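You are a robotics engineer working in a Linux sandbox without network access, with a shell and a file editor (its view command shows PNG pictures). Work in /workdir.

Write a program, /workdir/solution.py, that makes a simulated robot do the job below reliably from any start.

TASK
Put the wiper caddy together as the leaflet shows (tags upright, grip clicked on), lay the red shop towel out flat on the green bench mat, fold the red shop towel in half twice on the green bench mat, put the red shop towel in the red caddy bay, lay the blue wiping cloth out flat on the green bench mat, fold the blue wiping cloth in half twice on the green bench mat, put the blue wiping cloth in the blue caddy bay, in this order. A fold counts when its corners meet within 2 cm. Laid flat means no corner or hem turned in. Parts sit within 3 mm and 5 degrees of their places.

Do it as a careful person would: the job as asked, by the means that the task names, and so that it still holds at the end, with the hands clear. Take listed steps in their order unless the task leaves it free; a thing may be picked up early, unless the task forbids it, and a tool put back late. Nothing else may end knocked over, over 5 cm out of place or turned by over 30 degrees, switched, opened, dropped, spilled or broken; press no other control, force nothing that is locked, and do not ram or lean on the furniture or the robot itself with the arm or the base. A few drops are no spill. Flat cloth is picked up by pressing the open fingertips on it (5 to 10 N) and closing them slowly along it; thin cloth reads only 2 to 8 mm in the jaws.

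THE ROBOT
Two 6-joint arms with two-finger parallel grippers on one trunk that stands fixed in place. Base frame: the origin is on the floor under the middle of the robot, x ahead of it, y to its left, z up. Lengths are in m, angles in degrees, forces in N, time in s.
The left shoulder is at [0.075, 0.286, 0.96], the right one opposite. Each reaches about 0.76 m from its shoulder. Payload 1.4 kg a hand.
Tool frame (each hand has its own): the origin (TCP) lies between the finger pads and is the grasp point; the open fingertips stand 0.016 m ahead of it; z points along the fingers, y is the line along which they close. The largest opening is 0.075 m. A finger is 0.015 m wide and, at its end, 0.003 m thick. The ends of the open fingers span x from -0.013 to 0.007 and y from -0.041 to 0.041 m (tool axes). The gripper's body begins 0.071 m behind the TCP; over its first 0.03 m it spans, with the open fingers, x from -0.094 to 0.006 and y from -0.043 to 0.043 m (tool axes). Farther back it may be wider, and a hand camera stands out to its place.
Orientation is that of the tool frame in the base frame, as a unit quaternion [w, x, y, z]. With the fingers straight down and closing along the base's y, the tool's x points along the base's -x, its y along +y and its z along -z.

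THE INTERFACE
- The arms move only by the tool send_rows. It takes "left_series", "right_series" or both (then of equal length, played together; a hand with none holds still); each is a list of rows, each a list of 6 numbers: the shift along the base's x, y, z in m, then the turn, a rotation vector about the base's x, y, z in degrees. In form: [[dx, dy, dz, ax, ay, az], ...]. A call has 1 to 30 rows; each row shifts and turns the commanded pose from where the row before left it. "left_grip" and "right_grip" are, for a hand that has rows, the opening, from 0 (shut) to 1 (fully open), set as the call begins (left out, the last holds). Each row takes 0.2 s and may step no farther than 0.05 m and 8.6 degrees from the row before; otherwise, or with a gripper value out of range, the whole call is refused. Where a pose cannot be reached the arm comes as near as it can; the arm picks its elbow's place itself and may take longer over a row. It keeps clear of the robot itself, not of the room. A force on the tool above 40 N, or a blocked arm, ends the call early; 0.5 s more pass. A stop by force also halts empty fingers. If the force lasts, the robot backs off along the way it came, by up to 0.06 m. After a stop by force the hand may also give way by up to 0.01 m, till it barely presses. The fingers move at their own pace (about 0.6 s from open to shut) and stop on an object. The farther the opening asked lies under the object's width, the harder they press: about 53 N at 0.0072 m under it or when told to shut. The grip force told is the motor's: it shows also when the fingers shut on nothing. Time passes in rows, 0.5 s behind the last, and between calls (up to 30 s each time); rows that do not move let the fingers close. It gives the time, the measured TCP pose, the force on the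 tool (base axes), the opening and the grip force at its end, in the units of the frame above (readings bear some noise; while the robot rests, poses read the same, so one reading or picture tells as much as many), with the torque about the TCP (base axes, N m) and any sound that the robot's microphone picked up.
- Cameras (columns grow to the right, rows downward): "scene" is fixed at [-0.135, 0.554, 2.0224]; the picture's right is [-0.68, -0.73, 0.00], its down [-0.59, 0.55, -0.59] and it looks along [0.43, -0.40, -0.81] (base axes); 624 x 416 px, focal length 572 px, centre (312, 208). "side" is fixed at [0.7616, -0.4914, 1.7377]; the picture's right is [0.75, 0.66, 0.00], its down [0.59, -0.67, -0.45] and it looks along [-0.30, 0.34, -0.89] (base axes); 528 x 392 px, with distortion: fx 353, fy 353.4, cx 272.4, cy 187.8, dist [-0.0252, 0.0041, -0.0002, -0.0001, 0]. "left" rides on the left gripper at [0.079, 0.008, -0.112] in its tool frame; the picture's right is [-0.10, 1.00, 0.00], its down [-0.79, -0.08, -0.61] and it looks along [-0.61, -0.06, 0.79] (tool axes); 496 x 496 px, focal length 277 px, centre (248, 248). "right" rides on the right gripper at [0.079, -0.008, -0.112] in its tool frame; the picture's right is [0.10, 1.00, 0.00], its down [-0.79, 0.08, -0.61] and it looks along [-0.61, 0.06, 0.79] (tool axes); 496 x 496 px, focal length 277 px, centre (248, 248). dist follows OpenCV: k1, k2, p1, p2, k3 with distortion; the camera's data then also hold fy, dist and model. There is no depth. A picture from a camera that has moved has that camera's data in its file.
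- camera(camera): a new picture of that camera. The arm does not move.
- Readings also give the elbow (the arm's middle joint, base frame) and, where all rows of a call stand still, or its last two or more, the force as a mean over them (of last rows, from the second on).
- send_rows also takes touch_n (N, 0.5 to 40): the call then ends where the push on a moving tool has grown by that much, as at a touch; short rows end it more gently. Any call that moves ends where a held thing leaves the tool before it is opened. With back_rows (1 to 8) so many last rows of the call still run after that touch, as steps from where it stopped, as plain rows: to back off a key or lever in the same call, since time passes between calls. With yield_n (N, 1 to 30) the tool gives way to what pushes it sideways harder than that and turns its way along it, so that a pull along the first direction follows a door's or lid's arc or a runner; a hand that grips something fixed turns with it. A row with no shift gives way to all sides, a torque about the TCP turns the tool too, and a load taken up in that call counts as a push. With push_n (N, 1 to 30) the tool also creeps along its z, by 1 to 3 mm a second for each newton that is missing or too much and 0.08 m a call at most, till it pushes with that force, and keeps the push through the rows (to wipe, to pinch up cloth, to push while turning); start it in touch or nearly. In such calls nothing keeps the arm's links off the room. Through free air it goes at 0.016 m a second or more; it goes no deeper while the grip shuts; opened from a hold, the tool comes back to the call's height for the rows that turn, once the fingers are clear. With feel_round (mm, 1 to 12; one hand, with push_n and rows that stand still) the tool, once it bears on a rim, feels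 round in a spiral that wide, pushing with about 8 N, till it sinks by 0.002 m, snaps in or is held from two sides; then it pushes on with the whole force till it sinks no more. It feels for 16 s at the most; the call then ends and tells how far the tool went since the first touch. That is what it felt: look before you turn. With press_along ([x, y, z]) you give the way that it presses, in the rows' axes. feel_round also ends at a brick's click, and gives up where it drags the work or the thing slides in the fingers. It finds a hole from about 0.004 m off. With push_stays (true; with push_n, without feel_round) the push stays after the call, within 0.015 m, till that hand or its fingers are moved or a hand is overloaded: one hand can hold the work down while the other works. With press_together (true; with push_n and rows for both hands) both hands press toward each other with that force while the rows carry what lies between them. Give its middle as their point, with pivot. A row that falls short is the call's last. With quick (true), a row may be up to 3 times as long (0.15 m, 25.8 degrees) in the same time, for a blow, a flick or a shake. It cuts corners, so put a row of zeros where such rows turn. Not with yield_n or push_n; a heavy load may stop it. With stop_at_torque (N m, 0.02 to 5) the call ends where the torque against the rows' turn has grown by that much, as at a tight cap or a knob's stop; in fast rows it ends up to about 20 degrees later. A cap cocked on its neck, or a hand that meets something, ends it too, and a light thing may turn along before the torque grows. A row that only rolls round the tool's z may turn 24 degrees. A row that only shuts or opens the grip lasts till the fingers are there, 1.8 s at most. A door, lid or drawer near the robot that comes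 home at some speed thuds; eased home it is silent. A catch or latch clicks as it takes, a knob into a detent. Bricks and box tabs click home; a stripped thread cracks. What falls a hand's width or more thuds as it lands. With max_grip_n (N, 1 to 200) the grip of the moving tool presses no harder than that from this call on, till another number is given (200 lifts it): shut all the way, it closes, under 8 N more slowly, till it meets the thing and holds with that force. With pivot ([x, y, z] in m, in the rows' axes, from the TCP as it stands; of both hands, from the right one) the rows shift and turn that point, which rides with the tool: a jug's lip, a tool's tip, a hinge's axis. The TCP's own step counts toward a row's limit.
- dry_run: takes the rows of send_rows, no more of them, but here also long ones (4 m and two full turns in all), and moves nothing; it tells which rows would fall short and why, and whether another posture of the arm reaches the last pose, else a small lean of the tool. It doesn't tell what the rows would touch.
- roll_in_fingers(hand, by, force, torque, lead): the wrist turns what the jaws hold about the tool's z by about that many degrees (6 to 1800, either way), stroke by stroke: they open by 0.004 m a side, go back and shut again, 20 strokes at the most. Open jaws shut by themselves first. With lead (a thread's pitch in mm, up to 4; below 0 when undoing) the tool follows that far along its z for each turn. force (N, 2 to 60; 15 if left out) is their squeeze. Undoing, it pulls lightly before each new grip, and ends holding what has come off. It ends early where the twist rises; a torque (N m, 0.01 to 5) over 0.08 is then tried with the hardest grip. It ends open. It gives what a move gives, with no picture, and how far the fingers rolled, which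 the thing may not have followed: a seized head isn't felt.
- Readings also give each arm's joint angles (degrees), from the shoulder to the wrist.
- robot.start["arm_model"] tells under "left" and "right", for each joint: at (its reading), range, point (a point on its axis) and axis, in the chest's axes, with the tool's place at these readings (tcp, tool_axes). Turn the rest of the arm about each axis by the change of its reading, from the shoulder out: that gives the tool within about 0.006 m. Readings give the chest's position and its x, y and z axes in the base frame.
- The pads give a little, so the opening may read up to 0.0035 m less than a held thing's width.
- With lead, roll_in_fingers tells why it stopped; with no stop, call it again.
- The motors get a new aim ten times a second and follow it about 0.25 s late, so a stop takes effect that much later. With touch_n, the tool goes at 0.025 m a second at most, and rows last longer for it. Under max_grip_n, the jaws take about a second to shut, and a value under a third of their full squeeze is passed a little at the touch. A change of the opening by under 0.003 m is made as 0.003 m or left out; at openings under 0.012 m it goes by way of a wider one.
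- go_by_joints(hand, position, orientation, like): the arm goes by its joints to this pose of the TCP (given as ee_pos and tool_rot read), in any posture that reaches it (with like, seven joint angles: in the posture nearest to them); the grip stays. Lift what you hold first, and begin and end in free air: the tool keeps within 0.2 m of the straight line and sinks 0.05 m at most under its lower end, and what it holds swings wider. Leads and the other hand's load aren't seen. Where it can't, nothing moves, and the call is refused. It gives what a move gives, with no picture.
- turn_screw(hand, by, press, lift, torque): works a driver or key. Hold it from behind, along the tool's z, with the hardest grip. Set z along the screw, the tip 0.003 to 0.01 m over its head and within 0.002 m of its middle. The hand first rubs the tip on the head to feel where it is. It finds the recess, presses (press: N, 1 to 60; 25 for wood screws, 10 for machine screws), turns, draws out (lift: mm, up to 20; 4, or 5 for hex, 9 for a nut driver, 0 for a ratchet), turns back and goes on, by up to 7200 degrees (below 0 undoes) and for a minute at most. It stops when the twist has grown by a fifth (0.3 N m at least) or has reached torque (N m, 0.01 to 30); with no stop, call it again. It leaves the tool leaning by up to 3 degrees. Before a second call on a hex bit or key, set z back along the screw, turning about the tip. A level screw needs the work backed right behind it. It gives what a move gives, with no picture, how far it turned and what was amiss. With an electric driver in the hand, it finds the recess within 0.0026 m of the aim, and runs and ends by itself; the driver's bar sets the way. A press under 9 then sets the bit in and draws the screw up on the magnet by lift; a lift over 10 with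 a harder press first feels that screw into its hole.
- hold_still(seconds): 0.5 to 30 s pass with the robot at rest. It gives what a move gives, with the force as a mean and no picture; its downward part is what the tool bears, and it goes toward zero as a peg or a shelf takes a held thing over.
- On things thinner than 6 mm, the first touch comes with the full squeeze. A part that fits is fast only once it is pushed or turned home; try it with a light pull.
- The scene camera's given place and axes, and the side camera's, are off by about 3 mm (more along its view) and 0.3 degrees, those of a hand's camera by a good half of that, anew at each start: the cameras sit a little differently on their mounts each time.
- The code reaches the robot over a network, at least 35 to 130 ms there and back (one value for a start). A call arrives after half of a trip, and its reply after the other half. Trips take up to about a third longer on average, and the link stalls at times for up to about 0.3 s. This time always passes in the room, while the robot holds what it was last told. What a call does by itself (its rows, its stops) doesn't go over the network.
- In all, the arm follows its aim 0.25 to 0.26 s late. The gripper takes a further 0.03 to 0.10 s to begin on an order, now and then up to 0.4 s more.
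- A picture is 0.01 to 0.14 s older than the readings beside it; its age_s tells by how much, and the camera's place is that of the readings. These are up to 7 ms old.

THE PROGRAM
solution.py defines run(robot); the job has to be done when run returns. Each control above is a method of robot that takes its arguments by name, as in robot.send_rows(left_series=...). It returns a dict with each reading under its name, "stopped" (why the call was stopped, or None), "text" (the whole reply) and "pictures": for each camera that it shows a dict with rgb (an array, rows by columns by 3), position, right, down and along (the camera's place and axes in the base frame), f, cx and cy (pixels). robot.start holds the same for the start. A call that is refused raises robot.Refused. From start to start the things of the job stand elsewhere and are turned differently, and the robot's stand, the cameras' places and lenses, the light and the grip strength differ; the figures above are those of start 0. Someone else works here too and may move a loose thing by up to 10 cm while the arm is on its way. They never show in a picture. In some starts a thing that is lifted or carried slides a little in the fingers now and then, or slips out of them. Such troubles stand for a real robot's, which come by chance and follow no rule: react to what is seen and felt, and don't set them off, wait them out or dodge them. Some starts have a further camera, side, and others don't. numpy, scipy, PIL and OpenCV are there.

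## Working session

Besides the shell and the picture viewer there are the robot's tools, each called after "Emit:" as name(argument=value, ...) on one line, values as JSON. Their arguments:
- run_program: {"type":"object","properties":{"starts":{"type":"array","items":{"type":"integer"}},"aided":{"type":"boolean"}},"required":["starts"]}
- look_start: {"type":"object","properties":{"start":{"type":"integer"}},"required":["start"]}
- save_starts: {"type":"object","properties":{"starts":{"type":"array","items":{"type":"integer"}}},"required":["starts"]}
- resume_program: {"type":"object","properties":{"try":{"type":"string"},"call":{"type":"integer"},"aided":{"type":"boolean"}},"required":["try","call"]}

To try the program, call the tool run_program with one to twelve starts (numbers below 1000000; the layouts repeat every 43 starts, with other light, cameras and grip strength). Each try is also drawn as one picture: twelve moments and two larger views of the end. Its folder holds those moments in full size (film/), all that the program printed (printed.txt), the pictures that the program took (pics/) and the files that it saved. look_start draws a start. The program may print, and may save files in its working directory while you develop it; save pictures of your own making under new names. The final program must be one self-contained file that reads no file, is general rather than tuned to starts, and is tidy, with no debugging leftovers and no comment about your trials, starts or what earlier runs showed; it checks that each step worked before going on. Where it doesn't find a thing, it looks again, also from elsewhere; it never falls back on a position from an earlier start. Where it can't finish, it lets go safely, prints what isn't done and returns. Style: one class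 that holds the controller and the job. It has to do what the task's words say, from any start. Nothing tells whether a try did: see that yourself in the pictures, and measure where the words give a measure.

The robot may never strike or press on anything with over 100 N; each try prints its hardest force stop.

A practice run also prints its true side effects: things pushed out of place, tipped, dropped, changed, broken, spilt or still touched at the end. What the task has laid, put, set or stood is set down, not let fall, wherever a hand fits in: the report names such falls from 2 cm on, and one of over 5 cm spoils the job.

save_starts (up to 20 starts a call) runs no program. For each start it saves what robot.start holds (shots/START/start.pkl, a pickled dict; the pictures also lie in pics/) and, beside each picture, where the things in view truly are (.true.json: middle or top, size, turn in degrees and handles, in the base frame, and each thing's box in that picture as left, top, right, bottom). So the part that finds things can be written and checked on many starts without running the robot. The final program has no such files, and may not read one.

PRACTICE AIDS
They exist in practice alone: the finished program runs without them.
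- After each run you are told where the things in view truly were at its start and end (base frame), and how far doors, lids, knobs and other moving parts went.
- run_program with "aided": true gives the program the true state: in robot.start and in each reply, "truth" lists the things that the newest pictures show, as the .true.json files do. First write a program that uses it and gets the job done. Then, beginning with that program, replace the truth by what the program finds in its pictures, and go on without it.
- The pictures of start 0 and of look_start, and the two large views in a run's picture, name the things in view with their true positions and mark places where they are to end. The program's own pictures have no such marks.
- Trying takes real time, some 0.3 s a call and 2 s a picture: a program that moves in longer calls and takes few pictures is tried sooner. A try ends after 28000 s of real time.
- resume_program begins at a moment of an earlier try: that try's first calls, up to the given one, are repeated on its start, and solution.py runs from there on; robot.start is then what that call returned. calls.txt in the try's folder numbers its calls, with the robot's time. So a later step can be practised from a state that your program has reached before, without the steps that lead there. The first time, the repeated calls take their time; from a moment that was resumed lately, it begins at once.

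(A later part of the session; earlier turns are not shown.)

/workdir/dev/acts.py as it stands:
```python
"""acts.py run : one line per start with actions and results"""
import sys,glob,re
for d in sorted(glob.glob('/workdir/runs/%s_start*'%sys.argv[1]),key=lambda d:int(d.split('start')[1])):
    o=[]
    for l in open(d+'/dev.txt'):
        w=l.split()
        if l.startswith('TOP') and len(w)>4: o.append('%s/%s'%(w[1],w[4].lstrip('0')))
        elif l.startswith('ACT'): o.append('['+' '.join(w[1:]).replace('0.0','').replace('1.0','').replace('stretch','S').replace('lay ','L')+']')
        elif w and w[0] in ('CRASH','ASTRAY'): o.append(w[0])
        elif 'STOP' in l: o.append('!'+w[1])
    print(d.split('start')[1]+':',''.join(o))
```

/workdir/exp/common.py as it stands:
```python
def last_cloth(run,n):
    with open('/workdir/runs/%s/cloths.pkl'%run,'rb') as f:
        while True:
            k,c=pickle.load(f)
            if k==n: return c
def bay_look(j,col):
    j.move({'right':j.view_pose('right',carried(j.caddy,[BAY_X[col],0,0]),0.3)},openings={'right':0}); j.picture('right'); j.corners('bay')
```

Emit:
run_program(starts=[0,1,2,3,8,16,17,18,19,21,25,28], aided=true)

```text
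start 0: the program ran to its end; ended at 462 s after 255 calls; force stops 0; side effects: none; picture: runs/044_start0/film.png
truly, at the start (base frame, m): divider middle [0.343, -0.488, 0.788], turned -26.0 degrees; red tag middle [0.505, -0.484, 0.781], turned -14.0 degrees; blue tag middle [0.684, -0.457, 0.781], turned 1.0 degrees; carry grip middle [0.725, -0.234, 0.753], turned 82.0 degrees; red shop towel middle [0.385, 0.367, 0.757], its own corners [[0.421, 0.393, 0.741], [0.484, 0.347, 0.751], [0.322, 0.344, 0.741], [0.343, 0.448, 0.748]], 26% lying open; green bench mat top [0.425, 0.0, 0.742], turned -90.0 degrees; red caddy bay top [0.368, -0.305, 0.744], turned -90.0 degrees; blue wiping cloth middle [0.598, 0.36, 0.759], its own corners [[0.52, 0.364, 0.741], [0.518, 0.301, 0.741], [0.587, 0.279, 0.753], [0.63, 0.467, 0.741]], 23% lying open; blue caddy bay top [0.562, -0.305, 0.744], turned -90.0 degrees; divider stand middle [0.343, -0.488, 0.753], turned -26.0 degrees; first tag stand middle [0.505, -0.484, 0.753], turned -14.0 degrees; wiper caddy middle [0.465, -0.301, 0.765], turned -90.0 degrees
truly, at the end (base frame, m): divider middle [0.343, -0.488, 0.788], turned -26.0 degrees; red tag middle [0.505, -0.484, 0.781], turned -14.0 degrees; blue tag middle [0.684, -0.457, 0.781], turned 1.0 degrees; carry grip middle [0.725, -0.234, 0.753], turned 82.0 degrees; red shop towel middle [0.385, 0.367, 0.757], its own corners [[0.421, 0.393, 0.741], [0.484, 0.347, 0.751], [0.322, 0.344, 0.741], [0.343, 0.448, 0.748]], 26% lying open; green bench mat top [0.425, 0.0, 0.742], turned -90.0 degrees; red caddy bay top [0.368, -0.305, 0.744], turned -90.0 degrees; blue wiping cloth middle [0.442, 0.023, 0.747], its own corners [[0.301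, -0.088, 0.761], [0.349, 0.173, 0.745], [0.527, 0.137, 0.744], [0.497, -0.117, 0.743]], 73% lying open; blue caddy bay top [0.562, -0.305, 0.744], turned -90.0 degrees; wiper caddy middle [0.465, -0.301, 0.765], turned -90.0 degrees

start 1: the program ran to its end; ended at 461 s after 242 calls; force stops 0; side effects: none; picture: runs/044_start1/film.png
truly, at the start (base frame, m): divider middle [0.368, -0.459, 0.788], turned -1.0 degrees; red tag middle [0.524, -0.501, 0.781], turned 30.0 degrees; blue tag middle [0.659, -0.488, 0.781], turned -4.0 degrees; carry grip middle [0.763, -0.277, 0.753], turned 112.0 degrees; red shop towel middle [0.36, 0.344, 0.76], its own corners [[0.394, 0.365, 0.741], [0.454, 0.318, 0.752], [0.294, 0.315, 0.741], [0.316, 0.417, 0.741]], 24% lying open; green bench mat top [0.425, 0.0, 0.742], turned -90.0 degrees; red caddy bay top [0.368, -0.305, 0.744], turned -90.0 degrees; blue wiping cloth middle [0.564, 0.319, 0.759], its own corners [[0.501, 0.311, 0.741], [0.533, 0.231, 0.744], [0.567, 0.224, 0.75], [0.559, 0.442, 0.741]], 22% lying open; blue caddy bay top [0.562, -0.305, 0.744], turned -90.0 degrees; divider stand middle [0.368, -0.459, 0.753], turned -1.0 degrees; first tag stand middle [0.524, -0.501, 0.753], turned 30.0 degrees; wiper caddy middle [0.465, -0.301, 0.765], turned -90.0 degrees
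truly, at the end (base frame, m): divider middle [0.368, -0.459, 0.788], turned -1.0 degrees; red tag middle [0.524, -0.501, 0.781], turned 30.0 degrees; blue tag middle [0.659, -0.488, 0.781], turned -4.0 degrees; carry grip middle [0.763, -0.277, 0.753], turned 112.0 degrees; red shop towel middle [0.43, 0.014, 0.746], its own corners [[0.542, 0.151, 0.76], [0.325, 0.139, 0.749], [0.325, -0.128, 0.744], [0.566, -0.114, 0.743]], 84% lying open; green bench mat top [0.425, 0.0, 0.742], turned -90.0 degrees; red caddy bay top [0.368, -0.305, 0.744], turned -90.0 degrees; blue wiping cloth middle [0.564, 0.319, 0.759], its own corners [[0.501, 0.311, 0.741], [0.533, 0.231, 0.744], [0.567, 0.224, 0.75], [0.559, 0.442, 0.741]], 22% lying open; blue caddy bay top [0.562, -0.305, 0.744], turned -90.0 degrees; divider stand middle [0.368, -0.459, 0.753], turned -1.0 degrees; wiper caddy middle [0.465, -0.301, 0.765], turned -90.0 degrees; first tag stand middle [0.524, -0.501, 0.753], turned 30.0 degrees; leaflet middle [0.773, 0.06, 0.873], turned -104.0 degrees

start 2: the program ran to its end; ended at 475 s after 245 calls; force stops 0; side effects: none; picture: runs/044_start2/film.png
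truly, at the start (base frame, m): divider middle [0.369, -0.472, 0.788], turned 8.0 degrees; red tag middle [0.52, -0.451, 0.781], turned -5.0 degrees; blue tag middle [0.63, -0.497, 0.781], turned -30.0 degrees; carry grip middle [0.631, -0.025, 0.753], turned 78.0 degrees; red shop towel middle [0.363, 0.287, 0.758], its own corners [[0.396, 0.308, 0.741], [0.455, 0.256, 0.748], [0.286, 0.293, 0.741], [0.32, 0.357, 0.741]], 25% lying open; green bench mat top [0.425, 0.0, 0.742], turned -90.0 degrees; red caddy bay top [0.368, -0.305, 0.744], turned -90.0 degrees; blue wiping cloth middle [0.584, 0.342, 0.76], its own corners [[0.513, 0.322, 0.741], [0.56, 0.25, 0.741], [0.622, 0.306, 0.78], [0.595, 0.464, 0.741]], 24% lying open; blue caddy bay top [0.562, -0.305, 0.744], turned -90.0 degrees; divider stand middle [0.369, -0.472, 0.753], turned 8.0 degrees; wiper caddy middle [0.465, -0.301, 0.765], turned -90.0 degrees; first tag stand middle [0.52, -0.451, 0.753], turned -5.0 degrees; second tag stand middle [0.63, -0.497, 0.753], turned -30.0 degrees
truly, at the end (base frame, m): divider middle [0.369, -0.472, 0.788], turned 8.0 degrees; red tag middle [0.52, -0.451, 0.781], turned -5.0 degrees; blue tag middle [0.63, -0.497, 0.781], turned -30.0 degrees; carry grip middle [0.631, -0.025, 0.753], turned 78.0 degrees; red shop towel middle [0.364, 0.289, 0.755], its own corners [[0.397, 0.307, 0.741], [0.459, 0.258, 0.748], [0.284, 0.293, 0.741], [0.316, 0.361, 0.742]], 27% lying open; green bench mat top [0.425, 0.0, 0.742], turned -90.0 degrees; red caddy bay top [0.368, -0.305, 0.744], turned -90.0 degrees; blue wiping cloth middle [0.39, 0.013, 0.746], its own corners [[0.315, -0.125, 0.743], [0.308, 0.136, 0.743], [0.494, 0.151, 0.743], [0.5, -0.117, 0.754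]], 69% lying open; blue caddy bay top [0.562, -0.305, 0.744], turned -90.0 degrees; wiper caddy middle [0.465, -0.301, 0.765], turned -90.0 degrees

start 3: the program ran to its end; ended at 474 s after 249 calls; force stops 0; side effects: none; picture: runs/044_start3/film.png
truly, at the start (base frame, m): divider middle [0.36, -0.461, 0.788], turned -4.0 degrees; red tag middle [0.521, -0.457, 0.781], turned -16.0 degrees; blue tag middle [0.749, -0.404, 0.781], turned 30.0 degrees; carry grip middle [0.669, -0.062, 0.753], turned 90.0 degrees; red shop towel middle [0.381, 0.362, 0.757], its own corners [[0.43, 0.372, 0.741], [0.438, 0.295, 0.744], [0.29, 0.392, 0.741], [0.349, 0.449, 0.745]], 25% lying open; green bench mat top [0.425, 0.0, 0.742], turned -90.0 degrees; red caddy bay top [0.368, -0.305, 0.744], turned -90.0 degrees; blue wiping cloth middle [0.616, 0.372, 0.757], its own corners [[0.545, 0.348, 0.741], [0.612, 0.284, 0.742], [0.605, 0.264, 0.768], [0.583, 0.48, 0.741]], 23% lying open; blue caddy bay top [0.562, -0.305, 0.744], turned -90.0 degrees; divider stand middle [0.36, -0.461, 0.753], turned -4.0 degrees; first tag stand middle [0.521, -0.457, 0.753], turned -16.0 degrees; wiper caddy middle [0.465, -0.301, 0.765], turned -90.0 degrees
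truly, at the end (base frame, m): divider middle [0.36, -0.461, 0.788], turned -4.0 degrees; red tag middle [0.521, -0.457, 0.781], turned -16.0 degrees; blue tag middle [0.749, -0.404, 0.781], turned 30.0 degrees; carry grip middle [0.669, -0.062, 0.753], turned 90.0 degrees; red shop towel middle [0.397, 0.016, 0.746], its own corners [[0.265, -0.119, 0.743], [0.286, 0.153, 0.744], [0.512, 0.146, 0.743], [0.512, -0.118, 0.743]], 84% lying open; green bench mat top [0.425, 0.0, 0.742], turned -90.0 degrees; red caddy bay top [0.368, -0.305, 0.744], turned -90.0 degrees; blue wiping cloth middle [0.616, 0.372, 0.757], its own corners [[0.545, 0.348, 0.741], [0.612, 0.284, 0.742], [0.605, 0.264, 0.768], [0.583, 0.48, 0.741]], 23% lying open; blue caddy bay top [0.562, -0.305, 0.744], turned -90.0 degrees; wiper caddy middle [0.465, -0.301, 0.765], turned -90.0 degrees

start 8: the program ran to its end; ended at 463 s after 245 calls; force stops 0; side effects: none; picture: runs/044_start8/film.png
truly, at the start (base frame, m): divider middle [0.316, -0.516, 0.788], turned 8.0 degrees; red tag middle [0.477, -0.509, 0.781], turned 0.0 degrees; blue tag middle [0.571, -0.541, 0.781], turned 6.0 degrees; carry grip middle [0.58, -0.158, 0.753], turned 60.0 degrees; red shop towel middle [0.347, 0.328, 0.757], its own corners [[0.381, 0.34, 0.742], [0.442, 0.296, 0.762], [0.252, 0.266, 0.741], [0.276, 0.393, 0.742]], 28% lying open; green bench mat top [0.375, -0.05, 0.742], turned -90.0 degrees; red caddy bay top [0.318, -0.355, 0.744], turned -90.0 degrees; blue wiping cloth middle [0.556, 0.261, 0.759], its own corners [[0.481, 0.242, 0.741], [0.541, 0.163, 0.741], [0.58, 0.223, 0.791], [0.52, 0.379, 0.741]], 25% lying open; blue caddy bay top [0.512, -0.355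, 0.744], turned -90.0 degrees; wiper caddy middle [0.415, -0.351, 0.765], turned -90.0 degrees; divider stand middle [0.316, -0.516, 0.753], turned 8.0 degrees; first tag stand middle [0.477, -0.509, 0.753], turned 0.0 degrees; second tag stand middle [0.571, -0.541, 0.753], turned 6.0 degrees
truly, at the end (base frame, m): divider middle [0.316, -0.516, 0.788], turned 8.0 degrees; red tag middle [0.477, -0.509, 0.781], turned 0.0 degrees; blue tag middle [0.571, -0.541, 0.781], turned 6.0 degrees; carry grip middle [0.58, -0.158, 0.753], turned 60.0 degrees; red shop towel middle [0.347, 0.328, 0.757], its own corners [[0.381, 0.34, 0.742], [0.442, 0.296, 0.762], [0.252, 0.266, 0.741], [0.276, 0.393, 0.742]], 28% lying open; green bench mat top [0.375, -0.05, 0.742], turned -90.0 degrees; red caddy bay top [0.318, -0.355, 0.744], turned -90.0 degrees; blue wiping cloth middle [0.339, 0.01, 0.745], its own corners [[0.43, 0.168, 0.749], [0.265, 0.091, 0.743], [0.245, -0.153, 0.745], [0.494, -0.093, 0.745]], 83% lying open; blue caddy bay top [0.512, -0.355, 0.744], turned -90.0 degrees; wiper caddy middle [0.415, -0.351, 0.765], turned -90.0 degrees

start 16: the program ran to its end; ended at 457 s after 251 calls; force stops 0; side effects: none; picture: runs/044_start16/film.png
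truly, at the start (base frame, m): divider middle [0.347, -0.5, 0.788], turned -6.0 degrees; red tag middle [0.522, -0.461, 0.781], turned -8.0 degrees; blue tag middle [0.747, -0.422, 0.781], turned -24.0 degrees; carry grip middle [0.632, -0.074, 0.753], turned -98.0 degrees; red shop towel middle [0.388, 0.307, 0.761], its own corners [[0.415, 0.32, 0.741], [0.474, 0.269, 0.751], [0.316, 0.315, 0.741], [0.346, 0.376, 0.742]], 25% lying open; green bench mat top [0.425, 0.0, 0.742], turned -90.0 degrees; red caddy bay top [0.368, -0.305, 0.744], turned -90.0 degrees; blue wiping cloth middle [0.578, 0.328, 0.762], its own corners [[0.511, 0.318, 0.741], [0.573, 0.254, 0.744], [0.602, 0.239, 0.741], [0.564, 0.438, 0.741]], 21% lying open; blue caddy bay top [0.562, -0.305, 0.744], turned -90.0 degrees; divider stand middle [0.347, -0.5, 0.753], turned -6.0 degrees; first tag stand middle [0.522, -0.461, 0.753], turned -8.0 degrees; wiper caddy middle [0.465, -0.301, 0.765], turned -90.0 degrees
truly, at the end (base frame, m): divider middle [0.347, -0.5, 0.788], turned -6.0 degrees; red tag middle [0.522, -0.461, 0.781], turned -8.0 degrees; blue tag middle [0.747, -0.422, 0.781], turned -24.0 degrees; carry grip middle [0.632, -0.074, 0.753], turned -98.0 degrees; red shop towel middle [0.388, 0.307, 0.761], its own corners [[0.415, 0.32, 0.741], [0.474, 0.269, 0.751], [0.316, 0.315, 0.741], [0.346, 0.376, 0.742]], 25% lying open; green bench mat top [0.425, 0.0, 0.742], turned -90.0 degrees; red caddy bay top [0.368, -0.305, 0.744], turned -90.0 degrees; blue wiping cloth middle [0.448, 0.039, 0.745], its own corners [[0.566, -0.115, 0.747], [0.302, -0.08, 0.743], [0.335, 0.189, 0.741], [0.549, 0.129, 0.743]], 90% lying open; blue caddy bay top [0.562, -0.305, 0.744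], turned -90.0 degrees; divider stand middle [0.347, -0.5, 0.753], turned -6.0 degrees; wiper caddy middle [0.465, -0.301, 0.765], turned -90.0 degrees; first tag stand middle [0.522, -0.461, 0.753], turned -8.0 degrees; leaflet middle [0.799, 0.082, 0.873], turned -95.0 degrees

start 17: the program ran to its end; ended at 467 s after 248 calls; force stops 0; side effects: none; picture: runs/044_start17/film.png
truly, at the start (base frame, m): divider middle [0.376, -0.501, 0.788], turned -17.0 degrees; red tag middle [0.531, -0.478, 0.781], turned 6.0 degrees; blue tag middle [0.7, -0.463, 0.781], turned 10.0 degrees; carry grip middle [0.645, -0.106, 0.753], turned -87.0 degrees; red shop towel middle [0.342, 0.254, 0.758], its own corners [[0.38, 0.272, 0.741], [0.436, 0.223, 0.749], [0.245, 0.226, 0.741], [0.275, 0.318, 0.744]], 26% lying open; green bench mat top [0.425, 0.0, 0.742], turned -90.0 degrees; red caddy bay top [0.368, -0.305, 0.744], turned -90.0 degrees; blue wiping cloth middle [0.619, 0.35, 0.759], its own corners [[0.548, 0.334, 0.741], [0.597, 0.254, 0.741], [0.64, 0.32, 0.79], [0.618, 0.489, 0.741]], 27% lying open; blue caddy bay top [0.562, -0.305, 0.744], turned -90.0 degrees; divider stand middle [0.376, -0.501, 0.753], turned -17.0 degrees; wiper caddy middle [0.465, -0.301, 0.765], turned -90.0 degrees; first tag stand middle [0.531, -0.478, 0.753], turned 6.0 degrees
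truly, at the end (base frame, m): divider middle [0.376, -0.501, 0.788], turned -17.0 degrees; red tag middle [0.531, -0.478, 0.781], turned 6.0 degrees; blue tag middle [0.7, -0.463, 0.781], turned 10.0 degrees; carry grip middle [0.645, -0.106, 0.753], turned -87.0 degrees; red shop towel middle [0.428, 0.009, 0.745], its own corners [[0.556, -0.128, 0.743], [0.317, -0.126, 0.745], [0.313, 0.144, 0.743], [0.559, 0.137, 0.754]], 86% lying open; green bench mat top [0.425, 0.0, 0.742], turned -90.0 degrees; red caddy bay top [0.368, -0.305, 0.744], turned -90.0 degrees; blue wiping cloth middle [0.619, 0.35, 0.759], its own corners [[0.548, 0.334, 0.741], [0.597, 0.254, 0.741], [0.64, 0.32, 0.79], [0.618, 0.489, 0.741]], 27% lying open; blue caddy bay top [0.562, -0.305, 0.744], turned -90.0 degrees; divider stand middle [0.376, -0.501, 0.753], turned -17.0 degrees; wiper caddy middle [0.465, -0.301, 0.765], turned -90.0 degrees; first tag stand middle [0.531, -0.478, 0.753], turned 6.0 degrees; leaflet middle [0.811, -0.045, 0.873], turned -97.0 degrees

start 18: the program ran to its end; ended at 463 s after 249 calls; force stops 0; side effects: none; picture: runs/044_start18/film.png
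truly, at the start (base frame, m): divider middle [0.362, -0.498, 0.788], turned -31.0 degrees; red tag middle [0.521, -0.488, 0.781], turned -33.0 degrees; blue tag middle [0.64, -0.473, 0.781], turned 18.0 degrees; carry grip middle [0.648, -0.059, 0.753], turned -90.0 degrees; red shop towel middle [0.395, 0.256, 0.758], its own corners [[0.43, 0.291, 0.741], [0.494, 0.235, 0.744], [0.296, 0.227, 0.741], [0.336, 0.323, 0.745]], 26% lying open; green bench mat top [0.425, 0.0, 0.742], turned -90.0 degrees; red caddy bay top [0.368, -0.305, 0.744], turned -90.0 degrees; blue wiping cloth middle [0.618, 0.336, 0.76], its own corners [[0.556, 0.306, 0.741], [0.622, 0.258, 0.741], [0.618, 0.234, 0.741], [0.581, 0.462, 0.741]], 27% lying open; blue caddy bay top [0.562, -0.305, 0.744], turned -90.0 degrees; divider stand middle [0.362, -0.498, 0.753], turned -31.0 degrees; first tag stand middle [0.521, -0.488, 0.753], turned -33.0 degrees; wiper caddy middle [0.465, -0.301, 0.765], turned -90.0 degrees; second tag stand middle [0.64, -0.473, 0.753], turned 18.0 degrees
truly, at the end (base frame, m): divider middle [0.362, -0.498, 0.788], turned -31.0 degrees; red tag middle [0.521, -0.488, 0.781], turned -33.0 degrees; blue tag middle [0.64, -0.473, 0.781], turned 18.0 degrees; carry grip middle [0.648, -0.059, 0.753], turned -90.0 degrees; red shop towel middle [0.395, 0.256, 0.758], its own corners [[0.43, 0.291, 0.741], [0.494, 0.235, 0.744], [0.296, 0.227, 0.741], [0.336, 0.323, 0.745]], 26% lying open; green bench mat top [0.425, 0.0, 0.742], turned -90.0 degrees; red caddy bay top [0.368, -0.305, 0.744], turned -90.0 degrees; blue wiping cloth middle [0.38, 0.005, 0.749], its own corners [[0.468, -0.145, 0.752], [0.31, -0.088, 0.743], [0.301, 0.155, 0.746], [0.504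, 0.118, 0.745]], 66% lying open; blue caddy bay top [0.562, -0.305, 0.744], turned -90.0 degrees; wiper caddy middle [0.465, -0.301, 0.765], turned -90.0 degrees

start 19: the program ran to its end; ended at 469 s after 247 calls; force stops 0; side effects: none; picture: runs/044_start19/film.png
truly, at the start (base frame, m): divider middle [0.359, -0.495, 0.788], turned -15.0 degrees; red tag middle [0.511, -0.503, 0.781], turned 9.0 degrees; blue tag middle [0.621, -0.5, 0.781], turned -18.0 degrees; carry grip middle [0.723, -0.252, 0.753], turned 149.0 degrees; red shop towel middle [0.368, 0.379, 0.76], its own corners [[0.397, 0.371, 0.741], [0.423, 0.304, 0.751], [0.291, 0.421, 0.741], [0.366, 0.458, 0.741]], 23% lying open; green bench mat top [0.425, 0.0, 0.742], turned -90.0 degrees; red caddy bay top [0.368, -0.305, 0.744], turned -90.0 degrees; blue wiping cloth middle [0.607, 0.29, 0.761], its own corners [[0.536, 0.251, 0.741], [0.594, 0.199, 0.741], [0.589, 0.2, 0.749], [0.591, 0.415, 0.741]], 25% lying open; blue caddy bay top [0.562, -0.305, 0.744], turned -90.0 degrees; divider stand middle [0.359, -0.495, 0.753], turned -15.0 degrees; first tag stand middle [0.511, -0.503, 0.753], turned 9.0 degrees; wiper caddy middle [0.465, -0.301, 0.765], turned -90.0 degrees; second tag stand middle [0.621, -0.5, 0.753], turned -18.0 degrees; leaflet middle [0.753, 0.069, 0.873], turned -98.0 degrees
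truly, at the end (base frame, m): divider middle [0.359, -0.495, 0.788], turned -15.0 degrees; red tag middle [0.511, -0.503, 0.781], turned 9.0 degrees; blue tag middle [0.621, -0.5, 0.781], turned -18.0 degrees; carry grip middle [0.723, -0.252, 0.753], turned 149.0 degrees; red shop towel middle [0.369, 0.022, 0.747], its own corners [[0.444, 0.166, 0.765], [0.48, -0.099, 0.743], [0.296, -0.125, 0.747], [0.299, 0.12, 0.758]], 63% lying open; green bench mat top [0.425, 0.0, 0.742], turned -90.0 degrees; red caddy bay top [0.368, -0.305, 0.744], turned -90.0 degrees; blue wiping cloth middle [0.607, 0.29, 0.761], its own corners [[0.536, 0.251, 0.741], [0.594, 0.199, 0.741], [0.589, 0.2, 0.749], [0.591, 0.415, 0.741]], 25% lying open; blue caddy bay top [0.562, -0.305, 0.744], turned -90.0 degrees; wiper caddy middle [0.465, -0.301, 0.765], turned -90.0 degrees

start 21: the program ran to its end; ended at 470 s after 247 calls; force stops 0; side effects: none; picture: runs/044_start21/film.png
truly, at the start (base frame, m): divider middle [0.361, -0.483, 0.788], turned 2.0 degrees; red tag middle [0.528, -0.46, 0.781], turned 3.0 degrees; blue tag middle [0.497, -0.539, 0.781], turned 24.0 degrees; carry grip middle [0.667, -0.129, 0.753], turned 82.0 degrees; red shop towel middle [0.335, 0.342, 0.76], its own corners [[0.377, 0.363, 0.741], [0.421, 0.295, 0.749], [0.246, 0.35, 0.741], [0.299, 0.415, 0.741]], 29% lying open; green bench mat top [0.425, 0.0, 0.742], turned -90.0 degrees; red caddy bay top [0.368, -0.305, 0.744], turned -90.0 degrees; blue wiping cloth middle [0.563, 0.36, 0.765], its own corners [[0.504, 0.358, 0.741], [0.537, 0.272, 0.748], [0.594, 0.306, 0.741], [0.555, 0.475, 0.741]], 19% lying open; blue caddy bay top [0.562, -0.305, 0.744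], turned -90.0 degrees; divider stand middle [0.361, -0.483, 0.753], turned 2.0 degrees; second tag stand middle [0.497, -0.539, 0.753], turned 24.0 degrees; first tag stand middle [0.528, -0.46, 0.753], turned 3.0 degrees; wiper caddy middle [0.465, -0.301, 0.765], turned -90.0 degrees; return spring middle [0.435, -0.853, 0.746], turned -90.0 degrees; spacer sleeve middle [0.429, -0.94, 0.77], turned -90.0 degrees
truly, at the end (base frame, m): divider middle [0.361, -0.483, 0.788], turned 2.0 degrees; red tag middle [0.528, -0.46, 0.781], turned 3.0 degrees; blue tag middle [0.497, -0.539, 0.781], turned 24.0 degrees; carry grip middle [0.667, -0.129, 0.753], turned 82.0 degrees; red shop towel middle [0.452, 0.008, 0.745], its own corners [[0.333, -0.139, 0.745], [0.316, 0.132, 0.756], [0.549, 0.148, 0.745], [0.576, -0.102, 0.743]], 85% lying open; green bench mat top [0.425, 0.0, 0.742], turned -90.0 degrees; red caddy bay top [0.368, -0.305, 0.744], turned -90.0 degrees; blue wiping cloth middle [0.563, 0.36, 0.765], its own corners [[0.504, 0.358, 0.741], [0.537, 0.272, 0.748], [0.594, 0.306, 0.741], [0.555, 0.475, 0.741]], 19% lying open; blue caddy bay top [0.562, -0.305, 0.744], turned -90.0 degrees; wiper caddy middle [0.465, -0.301, 0.765], turned -90.0 degrees

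start 25: the program ran to its end; ended at 458 s after 247 calls; force stops 0; side effects: none; picture: runs/044_start25/film.png
truly, at the start (base frame, m): divider middle [0.299, -0.62, 0.788], turned -2.0 degrees; red tag middle [0.466, -0.648, 0.781], turned 16.0 degrees; blue tag middle [0.569, -0.656, 0.781], turned -9.0 degrees; carry grip middle [0.683, -0.477, 0.753], turned -32.0 degrees; red shop towel middle [0.307, 0.226, 0.758], its own corners [[0.351, 0.25, 0.741], [0.395, 0.189, 0.747], [0.206, 0.239, 0.741], [0.276, 0.302, 0.743]], 25% lying open; green bench mat top [0.375, -0.15, 0.742], turned -90.0 degrees; red caddy bay top [0.318, -0.455, 0.744], turned -90.0 degrees; blue wiping cloth middle [0.528, 0.186, 0.758], its own corners [[0.465, 0.168, 0.741], [0.54, 0.091, 0.742], [0.527, 0.085, 0.759], [0.496, 0.288, 0.741]], 23% lying open; blue caddy bay top [0.512, -0.455, 0.744], turned -90.0 degrees; divider stand middle [0.299, -0.62, 0.753], turned -2.0 degrees; wiper caddy middle [0.415, -0.451, 0.765], turned -90.0 degrees; first tag stand middle [0.466, -0.648, 0.753], turned 16.0 degrees
truly, at the end (base frame, m): divider middle [0.299, -0.62, 0.788], turned -2.0 degrees; red tag middle [0.466, -0.648, 0.781], turned 16.0 degrees; blue tag middle [0.569, -0.656, 0.781], turned -9.0 degrees; carry grip middle [0.683, -0.477, 0.753], turned -32.0 degrees; red shop towel middle [0.408, -0.135, 0.744], its own corners [[0.547, -0.269, 0.745], [0.279, -0.271, 0.754], [0.273, -0.002, 0.751], [0.537, -0.014, 0.743]], 96% lying open; green bench mat top [0.375, -0.15, 0.742], turned -90.0 degrees; red caddy bay top [0.318, -0.455, 0.744], turned -90.0 degrees; blue wiping cloth middle [0.528, 0.186, 0.758], its own corners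 [[0.465, 0.168, 0.741], [0.54, 0.091, 0.742], [0.527, 0.085, 0.759], [0.496, 0.288, 0.741]], 23% lying open; blue caddy bay top [0.512, -0.455, 0.744], turned -90.0 degrees; wiper caddy middle [0.415, -0.451, 0.765], turned -90.0 degrees; divider stand middle [0.299, -0.62, 0.753], turned -2.0 degrees; first tag stand middle [0.466, -0.648, 0.753], turned 16.0 degrees; leaflet middle [0.774, -0.204, 0.873], turned -97.0 degrees; second tag stand middle [0.569, -0.656, 0.753], turned -9.0 degrees

start 28: the program ran to its end; ended at 484 s after 273 calls; force stops 0; side effects: none; picture: runs/044_start28/film.png
truly, at the start (base frame, m): divider middle [0.354, -0.472, 0.788], turned 20.0 degrees; red tag middle [0.53, -0.485, 0.781], turned 10.0 degrees; blue tag middle [0.641, -0.478, 0.781], turned 5.0 degrees; carry grip middle [0.646, -0.051, 0.753], turned 96.0 degrees; red shop towel middle [0.33, 0.334, 0.755], its own corners [[0.39, 0.343, 0.741], [0.423, 0.262, 0.75], [0.245, 0.337, 0.741], [0.293, 0.409, 0.741]], 33% lying open; green bench mat top [0.425, 0.0, 0.742], turned -90.0 degrees; red caddy bay top [0.368, -0.305, 0.744], turned -90.0 degrees; blue wiping cloth middle [0.542, 0.362, 0.757], its own corners [[0.471, 0.375, 0.741], [0.509, 0.274, 0.741], [0.483, 0.285, 0.785], [0.562, 0.489, 0.741]], 28% lying open; blue caddy bay top [0.562, -0.305, 0.744], turned -90.0 degrees; divider stand middle [0.354, -0.472, 0.753], turned 20.0 degrees; wiper caddy middle [0.465, -0.301, 0.765], turned -90.0 degrees; first tag stand middle [0.53, -0.485, 0.753], turned 10.0 degrees
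truly, at the end (base frame, m): divider middle [0.354, -0.472, 0.788], turned 20.0 degrees; red tag middle [0.53, -0.485, 0.781], turned 10.0 degrees; blue tag middle [0.641, -0.478, 0.781], turned 5.0 degrees; carry grip middle [0.646, -0.051, 0.753], turned 96.0 degrees; red shop towel middle [0.33, 0.334, 0.755], its own corners [[0.39, 0.343, 0.741], [0.423, 0.262, 0.75], [0.245, 0.337, 0.741], [0.293, 0.409, 0.741]], 33% lying open; green bench mat top [0.425, 0.0, 0.742], turned -90.0 degrees; red caddy bay top [0.368, -0.305, 0.744], turned -90.0 degrees; blue wiping cloth middle [0.385, 0.018, 0.746], its own corners [[0.304, -0.124, 0.745], [0.307, 0.141, 0.75], [0.49, 0.164, 0.743], [0.504, -0.108, 0.743]], 72% lying open; blue caddy bay top [0.562, -0.305, 0.744], turned -90.0 degrees; wiper caddy middle [0.465, -0.301, 0.765], turned -90.0 degrees
```

```bash
cd /workdir; python3 dev/acts.py 044
```

```text
0: 30/.2342/.16[LD 0 -]58/.34[LB 0 -]73/.54[LD 0 ]92/.73[LB 0 -]114/.72[LD 0 ]!pinch139/.32[LB 0 ]153/.29[LD 0 -]168/.51[LB 0 ]182/.84[S 3]190/.84[LE 2 -]208/.81[S 1]216/.97[LG 0 ]232/.64[LD 0 -]!pinch242/.61[LB 0 ]255/.73
1: 28/.2440/.31[LB 0 ]57/.48[LD 0 -]71/.48[LB 0 -]84/.54[LD 0 ]102/.75[LG 0 -]116/.64[LD 0 ]!pinch134/.59[LB 0 -]148/.67[LD 0 ]162/.87[S 3]169/.94[LG 0 -]183/.66[LD 0 ]193/.63[LB 0 -]ASTRAYASTRAY211/.77[LG 0 ]!survey224/.64[LB 0 -]ASTRAYASTRAY242/.84
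2: 30/.2442/.14[LD 0 ]59/.18[LB 0 ]76/.29[LD 0 -]93/.35[LB 0 ]108/.41[LD 0 -]125/.57[LB 0 ]140/.89[S 3]149/.94[LE 0 -]168/.79[LG 0 ]183/.6[LD 0 -]199/.89[S 1]209/.94[LB 0 ]222/.91[S 3]231/.93[LG 0 -]245/.69
3: 28/.2540/.39[LB 0 -]56/.56[LD 0 ]78/.81[LG 0 -]95/.68[LD 0 ]!pinch109/.66[LB 0 -]126/.68[LD 0 ]!pinch144/.64[LB 0 -]162/.73[S 1]170/.81[LD 2 ]!pinch188/.76[S 3]197/.96[LB 0 ]210/.88[S 3]219/.91[LG 0 -]232/.71[S 1][LB 0 ]249/.84
8: 30/.2542/.29[LD 0 ]58/.41[LB 0 -]72/.45[LD 0 ]91/.55[LB 0 -]!pinch!pinch110/.67[LD 0 ]126/.65[LB 0 -]148/.85[S 1]156/.88[LB 0 ]173/.92[LE 0 ]189/.91[LG 0 -]203/.68[LB 0 ]221/.83[S 3][LB 0 -]237/.87[S 1]245/.83
16: 28/.2140/.31[LD 0 -]61/.52[LB 0 ]74/.71[LD 0 -]95/.88[LG 0 -]109/.64[LD 0 ]127/.59[LB 0 -]146/.86[S 1]156/.93[LE 0 ]172/.89[LG 0 -]185/.65[LD 0 ]!pinch203/.63[LB 0 -]218/.72[S 1][LD 0 ]242/.88[S 3]251/.9
17: 28/.2640/.32[LB 0 -]65/.4[LD 0 ]82/.42[LB 0 -]99/.61[LD 0 ]114/.88[S 3]123/.95[LB 0 -]139/.9[S 1]147/.9[LE 0 ]161/.9[S 3]168/.92[LG 0 -]182/.67[LD 0 ]192/.65[LB 0 -]207/.85[S 1]217/.9[LG 0 ]233/.66[LB 0 -]248/.86
18: 30/.2742/.36[LD 0 -]57/.52[LB 0 ]71/.77[LD 0 -]87/.73[LB 0 ]101/.78[LE 2 -]117/.84[LG 0 ]131/.6[LD 0 -]149/.57[LB 0 ]162/.63[LD 0 -]!pinch176/.63[LB 0 ]189/.66[LD 0 -]213/.85[LE 2 ]232/.83[LG 0 -]249/.66
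19: 28/.2340/.33[LB 0 ]54/.55[LD 0 -]74/.64[LB 0 0]85/.38[LD 0 ]103/.55[LB 0 -]117/.71[LD 0 ]135/.67[LB 0 -]157/.65[LD 0 ]!pinch182/.34[LB 0 ]197/.38[LD 0 -]217/.67[LB 0 ]231/.83[LG 0 -]247/.63
21: 30/.2942/.36[LB 0 -]56/.52[LD 0 ]74/.51[LB 0 ]89/.66[LD 0 -]107/.77[LB 0 ]121/.8[LG 0 -]131/.78[LD 2 -]153/.81[LB 0 ]167/.81[S 3]175/.83[LE 2 -]193/.81[LG 0 ]211/.54[LB 0 -]224/.87[LB 0 ]240/.82[S 3]247/.85
25: 28/.2540/.2[LB 0 ]57/.44[LD 0 -]!hover66/.45[LB 0 ]83/.55[LD 0 -]101/.8[S 1][LE 2 ]121/.83[LG 0 -]142/.58[LB 0 ]158/.89[S 3]168/.88[LB 0 -]!pinch180/.83[S 1][LG 0 ]195/.67[LD 0 -]219/.85[S 1][LB 0 ]237/.88[S 3]247/.96
28: 30/.2842/.25[LD 0 -]57/.33[LB 0 ]75/.54[LD 0 -]92/.75[LD 0 ]!pinch110/.71[LD 0 -]132/.62[LB 0 ]146/.75[LD 0 -]164/.67[LB 0 ]180/.78[LE 0 -]194/.84[LG 0 ]207/.65[LD 0 -]225/.82[S 1]233/.91[LB 0 ]250/.84[S 3]257/.99[LG 0 -]273/.72
```

```bash
cd /workdir; wc -l src/*.py exp/common.py exp/batch042.py exp/r.py; cat src/40_cloth.py
```

```text
   525 src/10_head.py
   104 src/15_parts.py
   404 src/20_core.py
   242 src/30_assembly.py
   142 src/40_cloth.py
   275 src/50_fold.py
     7 exp/common.py
    24 exp/batch042.py
   102 exp/r.py
  1825 total

    # ------------------------------------------------------------ finding and pinching cloth

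    def survey(self, colour):
        """The shape of a cloth on the mat, from both hands' cameras."""
        self.move({hand: self.within_reach(hand, (np.array([-0.13, 0.13 * SIDE[hand], 0.33]),
                                                  hand_rotation(-20 * SIDE[hand])), 4.0) for hand in HANDS},
                  openings=dict.fromkeys(HANDS, 0.0))
        return self.whole_cloth(colour, [self.look(hand) for hand in HANDS])

    def whole_cloth(self, colour, views):
        """The cloth's shape, with further looks at whatever part of it the views miss."""
        places = [(-0.08, 0.33), (0.17, 0.33), (0.0, 0.0), (0.05, 0.45), (0.2, 0.1)]
        for _ in range(5):
            cloth = cloth_shape(colour, views)
            if cloth and len(cloth['unseen']) < 4:
                break
            place = cloth['unseen'][len(cloth['unseen']) // 2] if cloth else places.pop(0)
            if cloth:
                place = place + 0.3 * (cloth['middle'] - place)
            hand = 'left' if place[1] > -0.02 else 'right'
            self.move({hand: self.view_pose(hand, at_height(place, 0), 0.4), OTHER[hand]: self.park_pose(OTHER[hand])})
            views.append(self.look(hand))
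        return cloth_shape(colour, views)

    @staticmethod
    def on_cloth(point, rotation):
        """The pose at which the fingertips' lowest edge lies on flat cloth at a point."""
        height = CLOTH_TOP + max(-0.007 * rotation[2, 0], 0.013 * rotation[2, 0])
        return at_height(point, height) - FINGERTIP * rotation[:, 2], rotation

    def over_cloth(self, hand, point, height, yaw, lean, tilt=np.zeros(3)):
        """A pose with the fingertips at a height over flat cloth, leaning less where the trunk is in the way."""
        for lean in np.arange(lean, -31, -5):
            pose = shifted(self.on_cloth(point, tipped(tilt) @ hand_rotation(yaw, lean)), height * Z)
            pose = self.within_reach(hand, pose, 2.0, FINGERTIP)
            if self.trunk_gap(hand, pose) > 0.027:
                break
        return pose

    def stances(self, hand, choices, opening):
        """For choices of (cost, yaw, points): the ways to set both fingertips level on the cloth
        at those points, as (cost, poses, the arm's balls at each), cheapest first."""
        found = []
        for (cost, yaw, points), lean in itertools.product(choices, range(-10, 51, 10)):
            poses = [self.on_cloth(point, hand_rotation(yaw, lean)) for point in points]
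            if arm_joints(hand, compose(self.bench, poses[0]))[1] > -0.2:
                room = min(self.room(hand, pose) for pose in poses)
                if room > 3:
                    found.append((cost + (lean / 22) ** 2 + max(0, 12 - room) / 10, poses))
        clear = ((cost, poses, [self.balls(hand, pose) for pose in poses])
                 for cost, poses in sorted(found, key=lambda stance: stance[0])
                 if all(self.trunk_gap(hand, pose) > 0.035 and self.gap_to_things(hand, pose, opening) > 0.008 for pose in poses))
        return list(itertools.islice(clear, 45))

    def pinch_stances(self, hand, cloth, target, width, yaw=None):
        """The stances for pinching near a target, with the ridge along yaw if that is given."""
        first = self.bearing(hand, at_height(target, 0)) if yaw is None else yaw
        choices = []
        for off in range(-165, 181, 15):
            spot = pinch_spot(cloth, target, first + off, width)
            cost = length(spot - target) / 0.012 + abs(off) / 120 + (0 if yaw is None else abs(wrap(off, 180)) / 20)
            choices.append((cost, first + off, [spot]))
        return self.stances(hand, choices, width)

    @staticmethod
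    def best_stance(stances):
        """Of each hand's stances the cheapest that keep the arms apart: their poses (None if there are none) and cost."""
        for chosen in sorted(itertools.product(*stances.values()), key=lambda chosen: sum(stance[0] for stance in chosen)):
            if len(chosen) == 1 or min(map(ball_gap, chosen[0][2], chosen[1][2])) > 0.03:
                return {hand: stance[1] for hand, stance in zip(stances, chosen)}, sum(stance[0] for stance in chosen)
        return None, np.inf

    def stroke(self, lines, force=3.5):
        """Press the shut fingertips on the cloth at the start of each hand's line and slide it to the line's end."""
        stances = {}
        for hand, (start, end) in lines.items():
            ahead = self.bearing(hand, at_height(start, 0))
            stances[hand] = self.stances(hand, [(abs(off) / 120, ahead + off, [start, end]) for off in range(-105, 106, 15)], 0.0)
        poses = self.best_stance(stances)[0]
        if poses is None:
            return False
        say('STROKE', {h: self.wrist_state(h, p[0]).round().tolist() for h, p in poses.items()}, lines)
        self.plan({hand: path[0] for hand, path in poses.items()})
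        ways = {hand: unit(at_height(end - start, 0)) for hand, (start, end) in lines.items()}
        self.hover({hand: shifted(path[0], -0.015 * ways[hand]) for hand, path in poses.items()}, 0.0)
        trail = {hand: self.trail(hand) for hand in poses}
        self.press({hand: path[0] for hand, path in poses.items()}, force)
        say('STROKE on', [(self.tips(h) * 1000).round() for h in poses])
        self.move({hand: shifted(self.pushing(hand, path[1], force * (0.9 * ways[hand] - Z)), trail[hand])
                   for hand, path in poses.items()}, speed=0.06)
        lack = {hand: np.clip((path[1][0] - self.pose(hand)[0]) @ ways[hand], 0, 0.015) for hand, path in poses.items()}
        if max(lack.values()) > 0.003:
            self.move({hand: shifted(self.aim(hand), lack[hand] * ways[hand]) for hand in poses}, speed=0.05)
        say('STROKE off', [(self.tips(h) * 1000).round() for h in poses])
        self.move({hand: [shifted(self.pose(hand), rise * Z) for rise in (0.012, 0.06)] for hand in poses}, speed=0.12)
        return True

    def hover(self, poses, opening):
        """Bring the hands to just above poses on the bench."""
        height = max(0.1, min(self.pose(hand)[0][2] for hand in poses) - 0.18)
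        return self.move({hand: [shifted(pose, height * Z), shifted(pose, 0.014 * Z)] for hand, pose in poses.items()},
                         openings=dict.fromkeys(poses, opening), max_grip_n=200)

    def holds_cloth(self, hands):
        return all(0.0008 < self.opening(hand) < 0.025 for hand in hands)

    def press(self, poses, force):
        """Set the fingertips down at the poses and press on the bench."""
        trail = {hand: self.aim(hand)[0] - self.pose(hand)[0] for hand in poses}
        return self.move({hand: [shifted(pose, trail[hand]), shifted(self.pushing(hand, pose, -force * Z), trail[hand])]
                          for hand, pose in poses.items()}, speed=0.035)

    def pinch(self, cloth, poses, width=PINCH_WIDTH):
        """Press the open fingertips on the cloth and close them, after a miss again farther in;
        tells whether every hand has caught it."""
        poses, empty = dict(poses), list(poses)
        if not self.hover(poses, width):
            return False
        for attempt in range(3):
            self.press({hand: poses[hand] for hand in empty}, PINCH_FORCE)
            self.set_fingers(dict.fromkeys(empty, 0.0))
            empty = [hand for hand in poses if not self.holds_cloth([hand])]
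            if not empty or attempt == 2:
                break
            self.move({hand: shifted(poses[hand], 0.02 * Z) for hand in empty}, openings=dict.fromkeys(empty, 0.015))
            for hand in empty:
                poses[hand] = shifted(poses[hand], 0.006 * unit(at_height(cloth['middle'] - poses[hand][0][:2], 0)))
            self.move({hand: [shifted(poses[hand], rise * Z) for rise in (0.03, 0.014)] for hand in empty},
                      openings=dict.fromkeys(empty, width + 0.004 * attempt))
        self.move({hand: shifted(pose, 0.03 * Z) for hand, pose in poses.items()}, speed=0.1, openings=dict.fromkeys(poses, 0.0))
        return self.holds_cloth(poses)

    def let_go(self, hands, width=0.03):
        self.set_fingers(dict.fromkeys(hands, width))
        self.shift(hands, 0.08 * Z)

    def put_down(self, hands):
        """Give up a grip: lower whatever cloth the hands hold, and let go of it."""
        self.move({hand: shifted(self.pose(hand), (0.012 - self.tips(hand)[2]) * Z) for hand in hands}, speed=0.08)
        self.let_go(hands)
        return False
```

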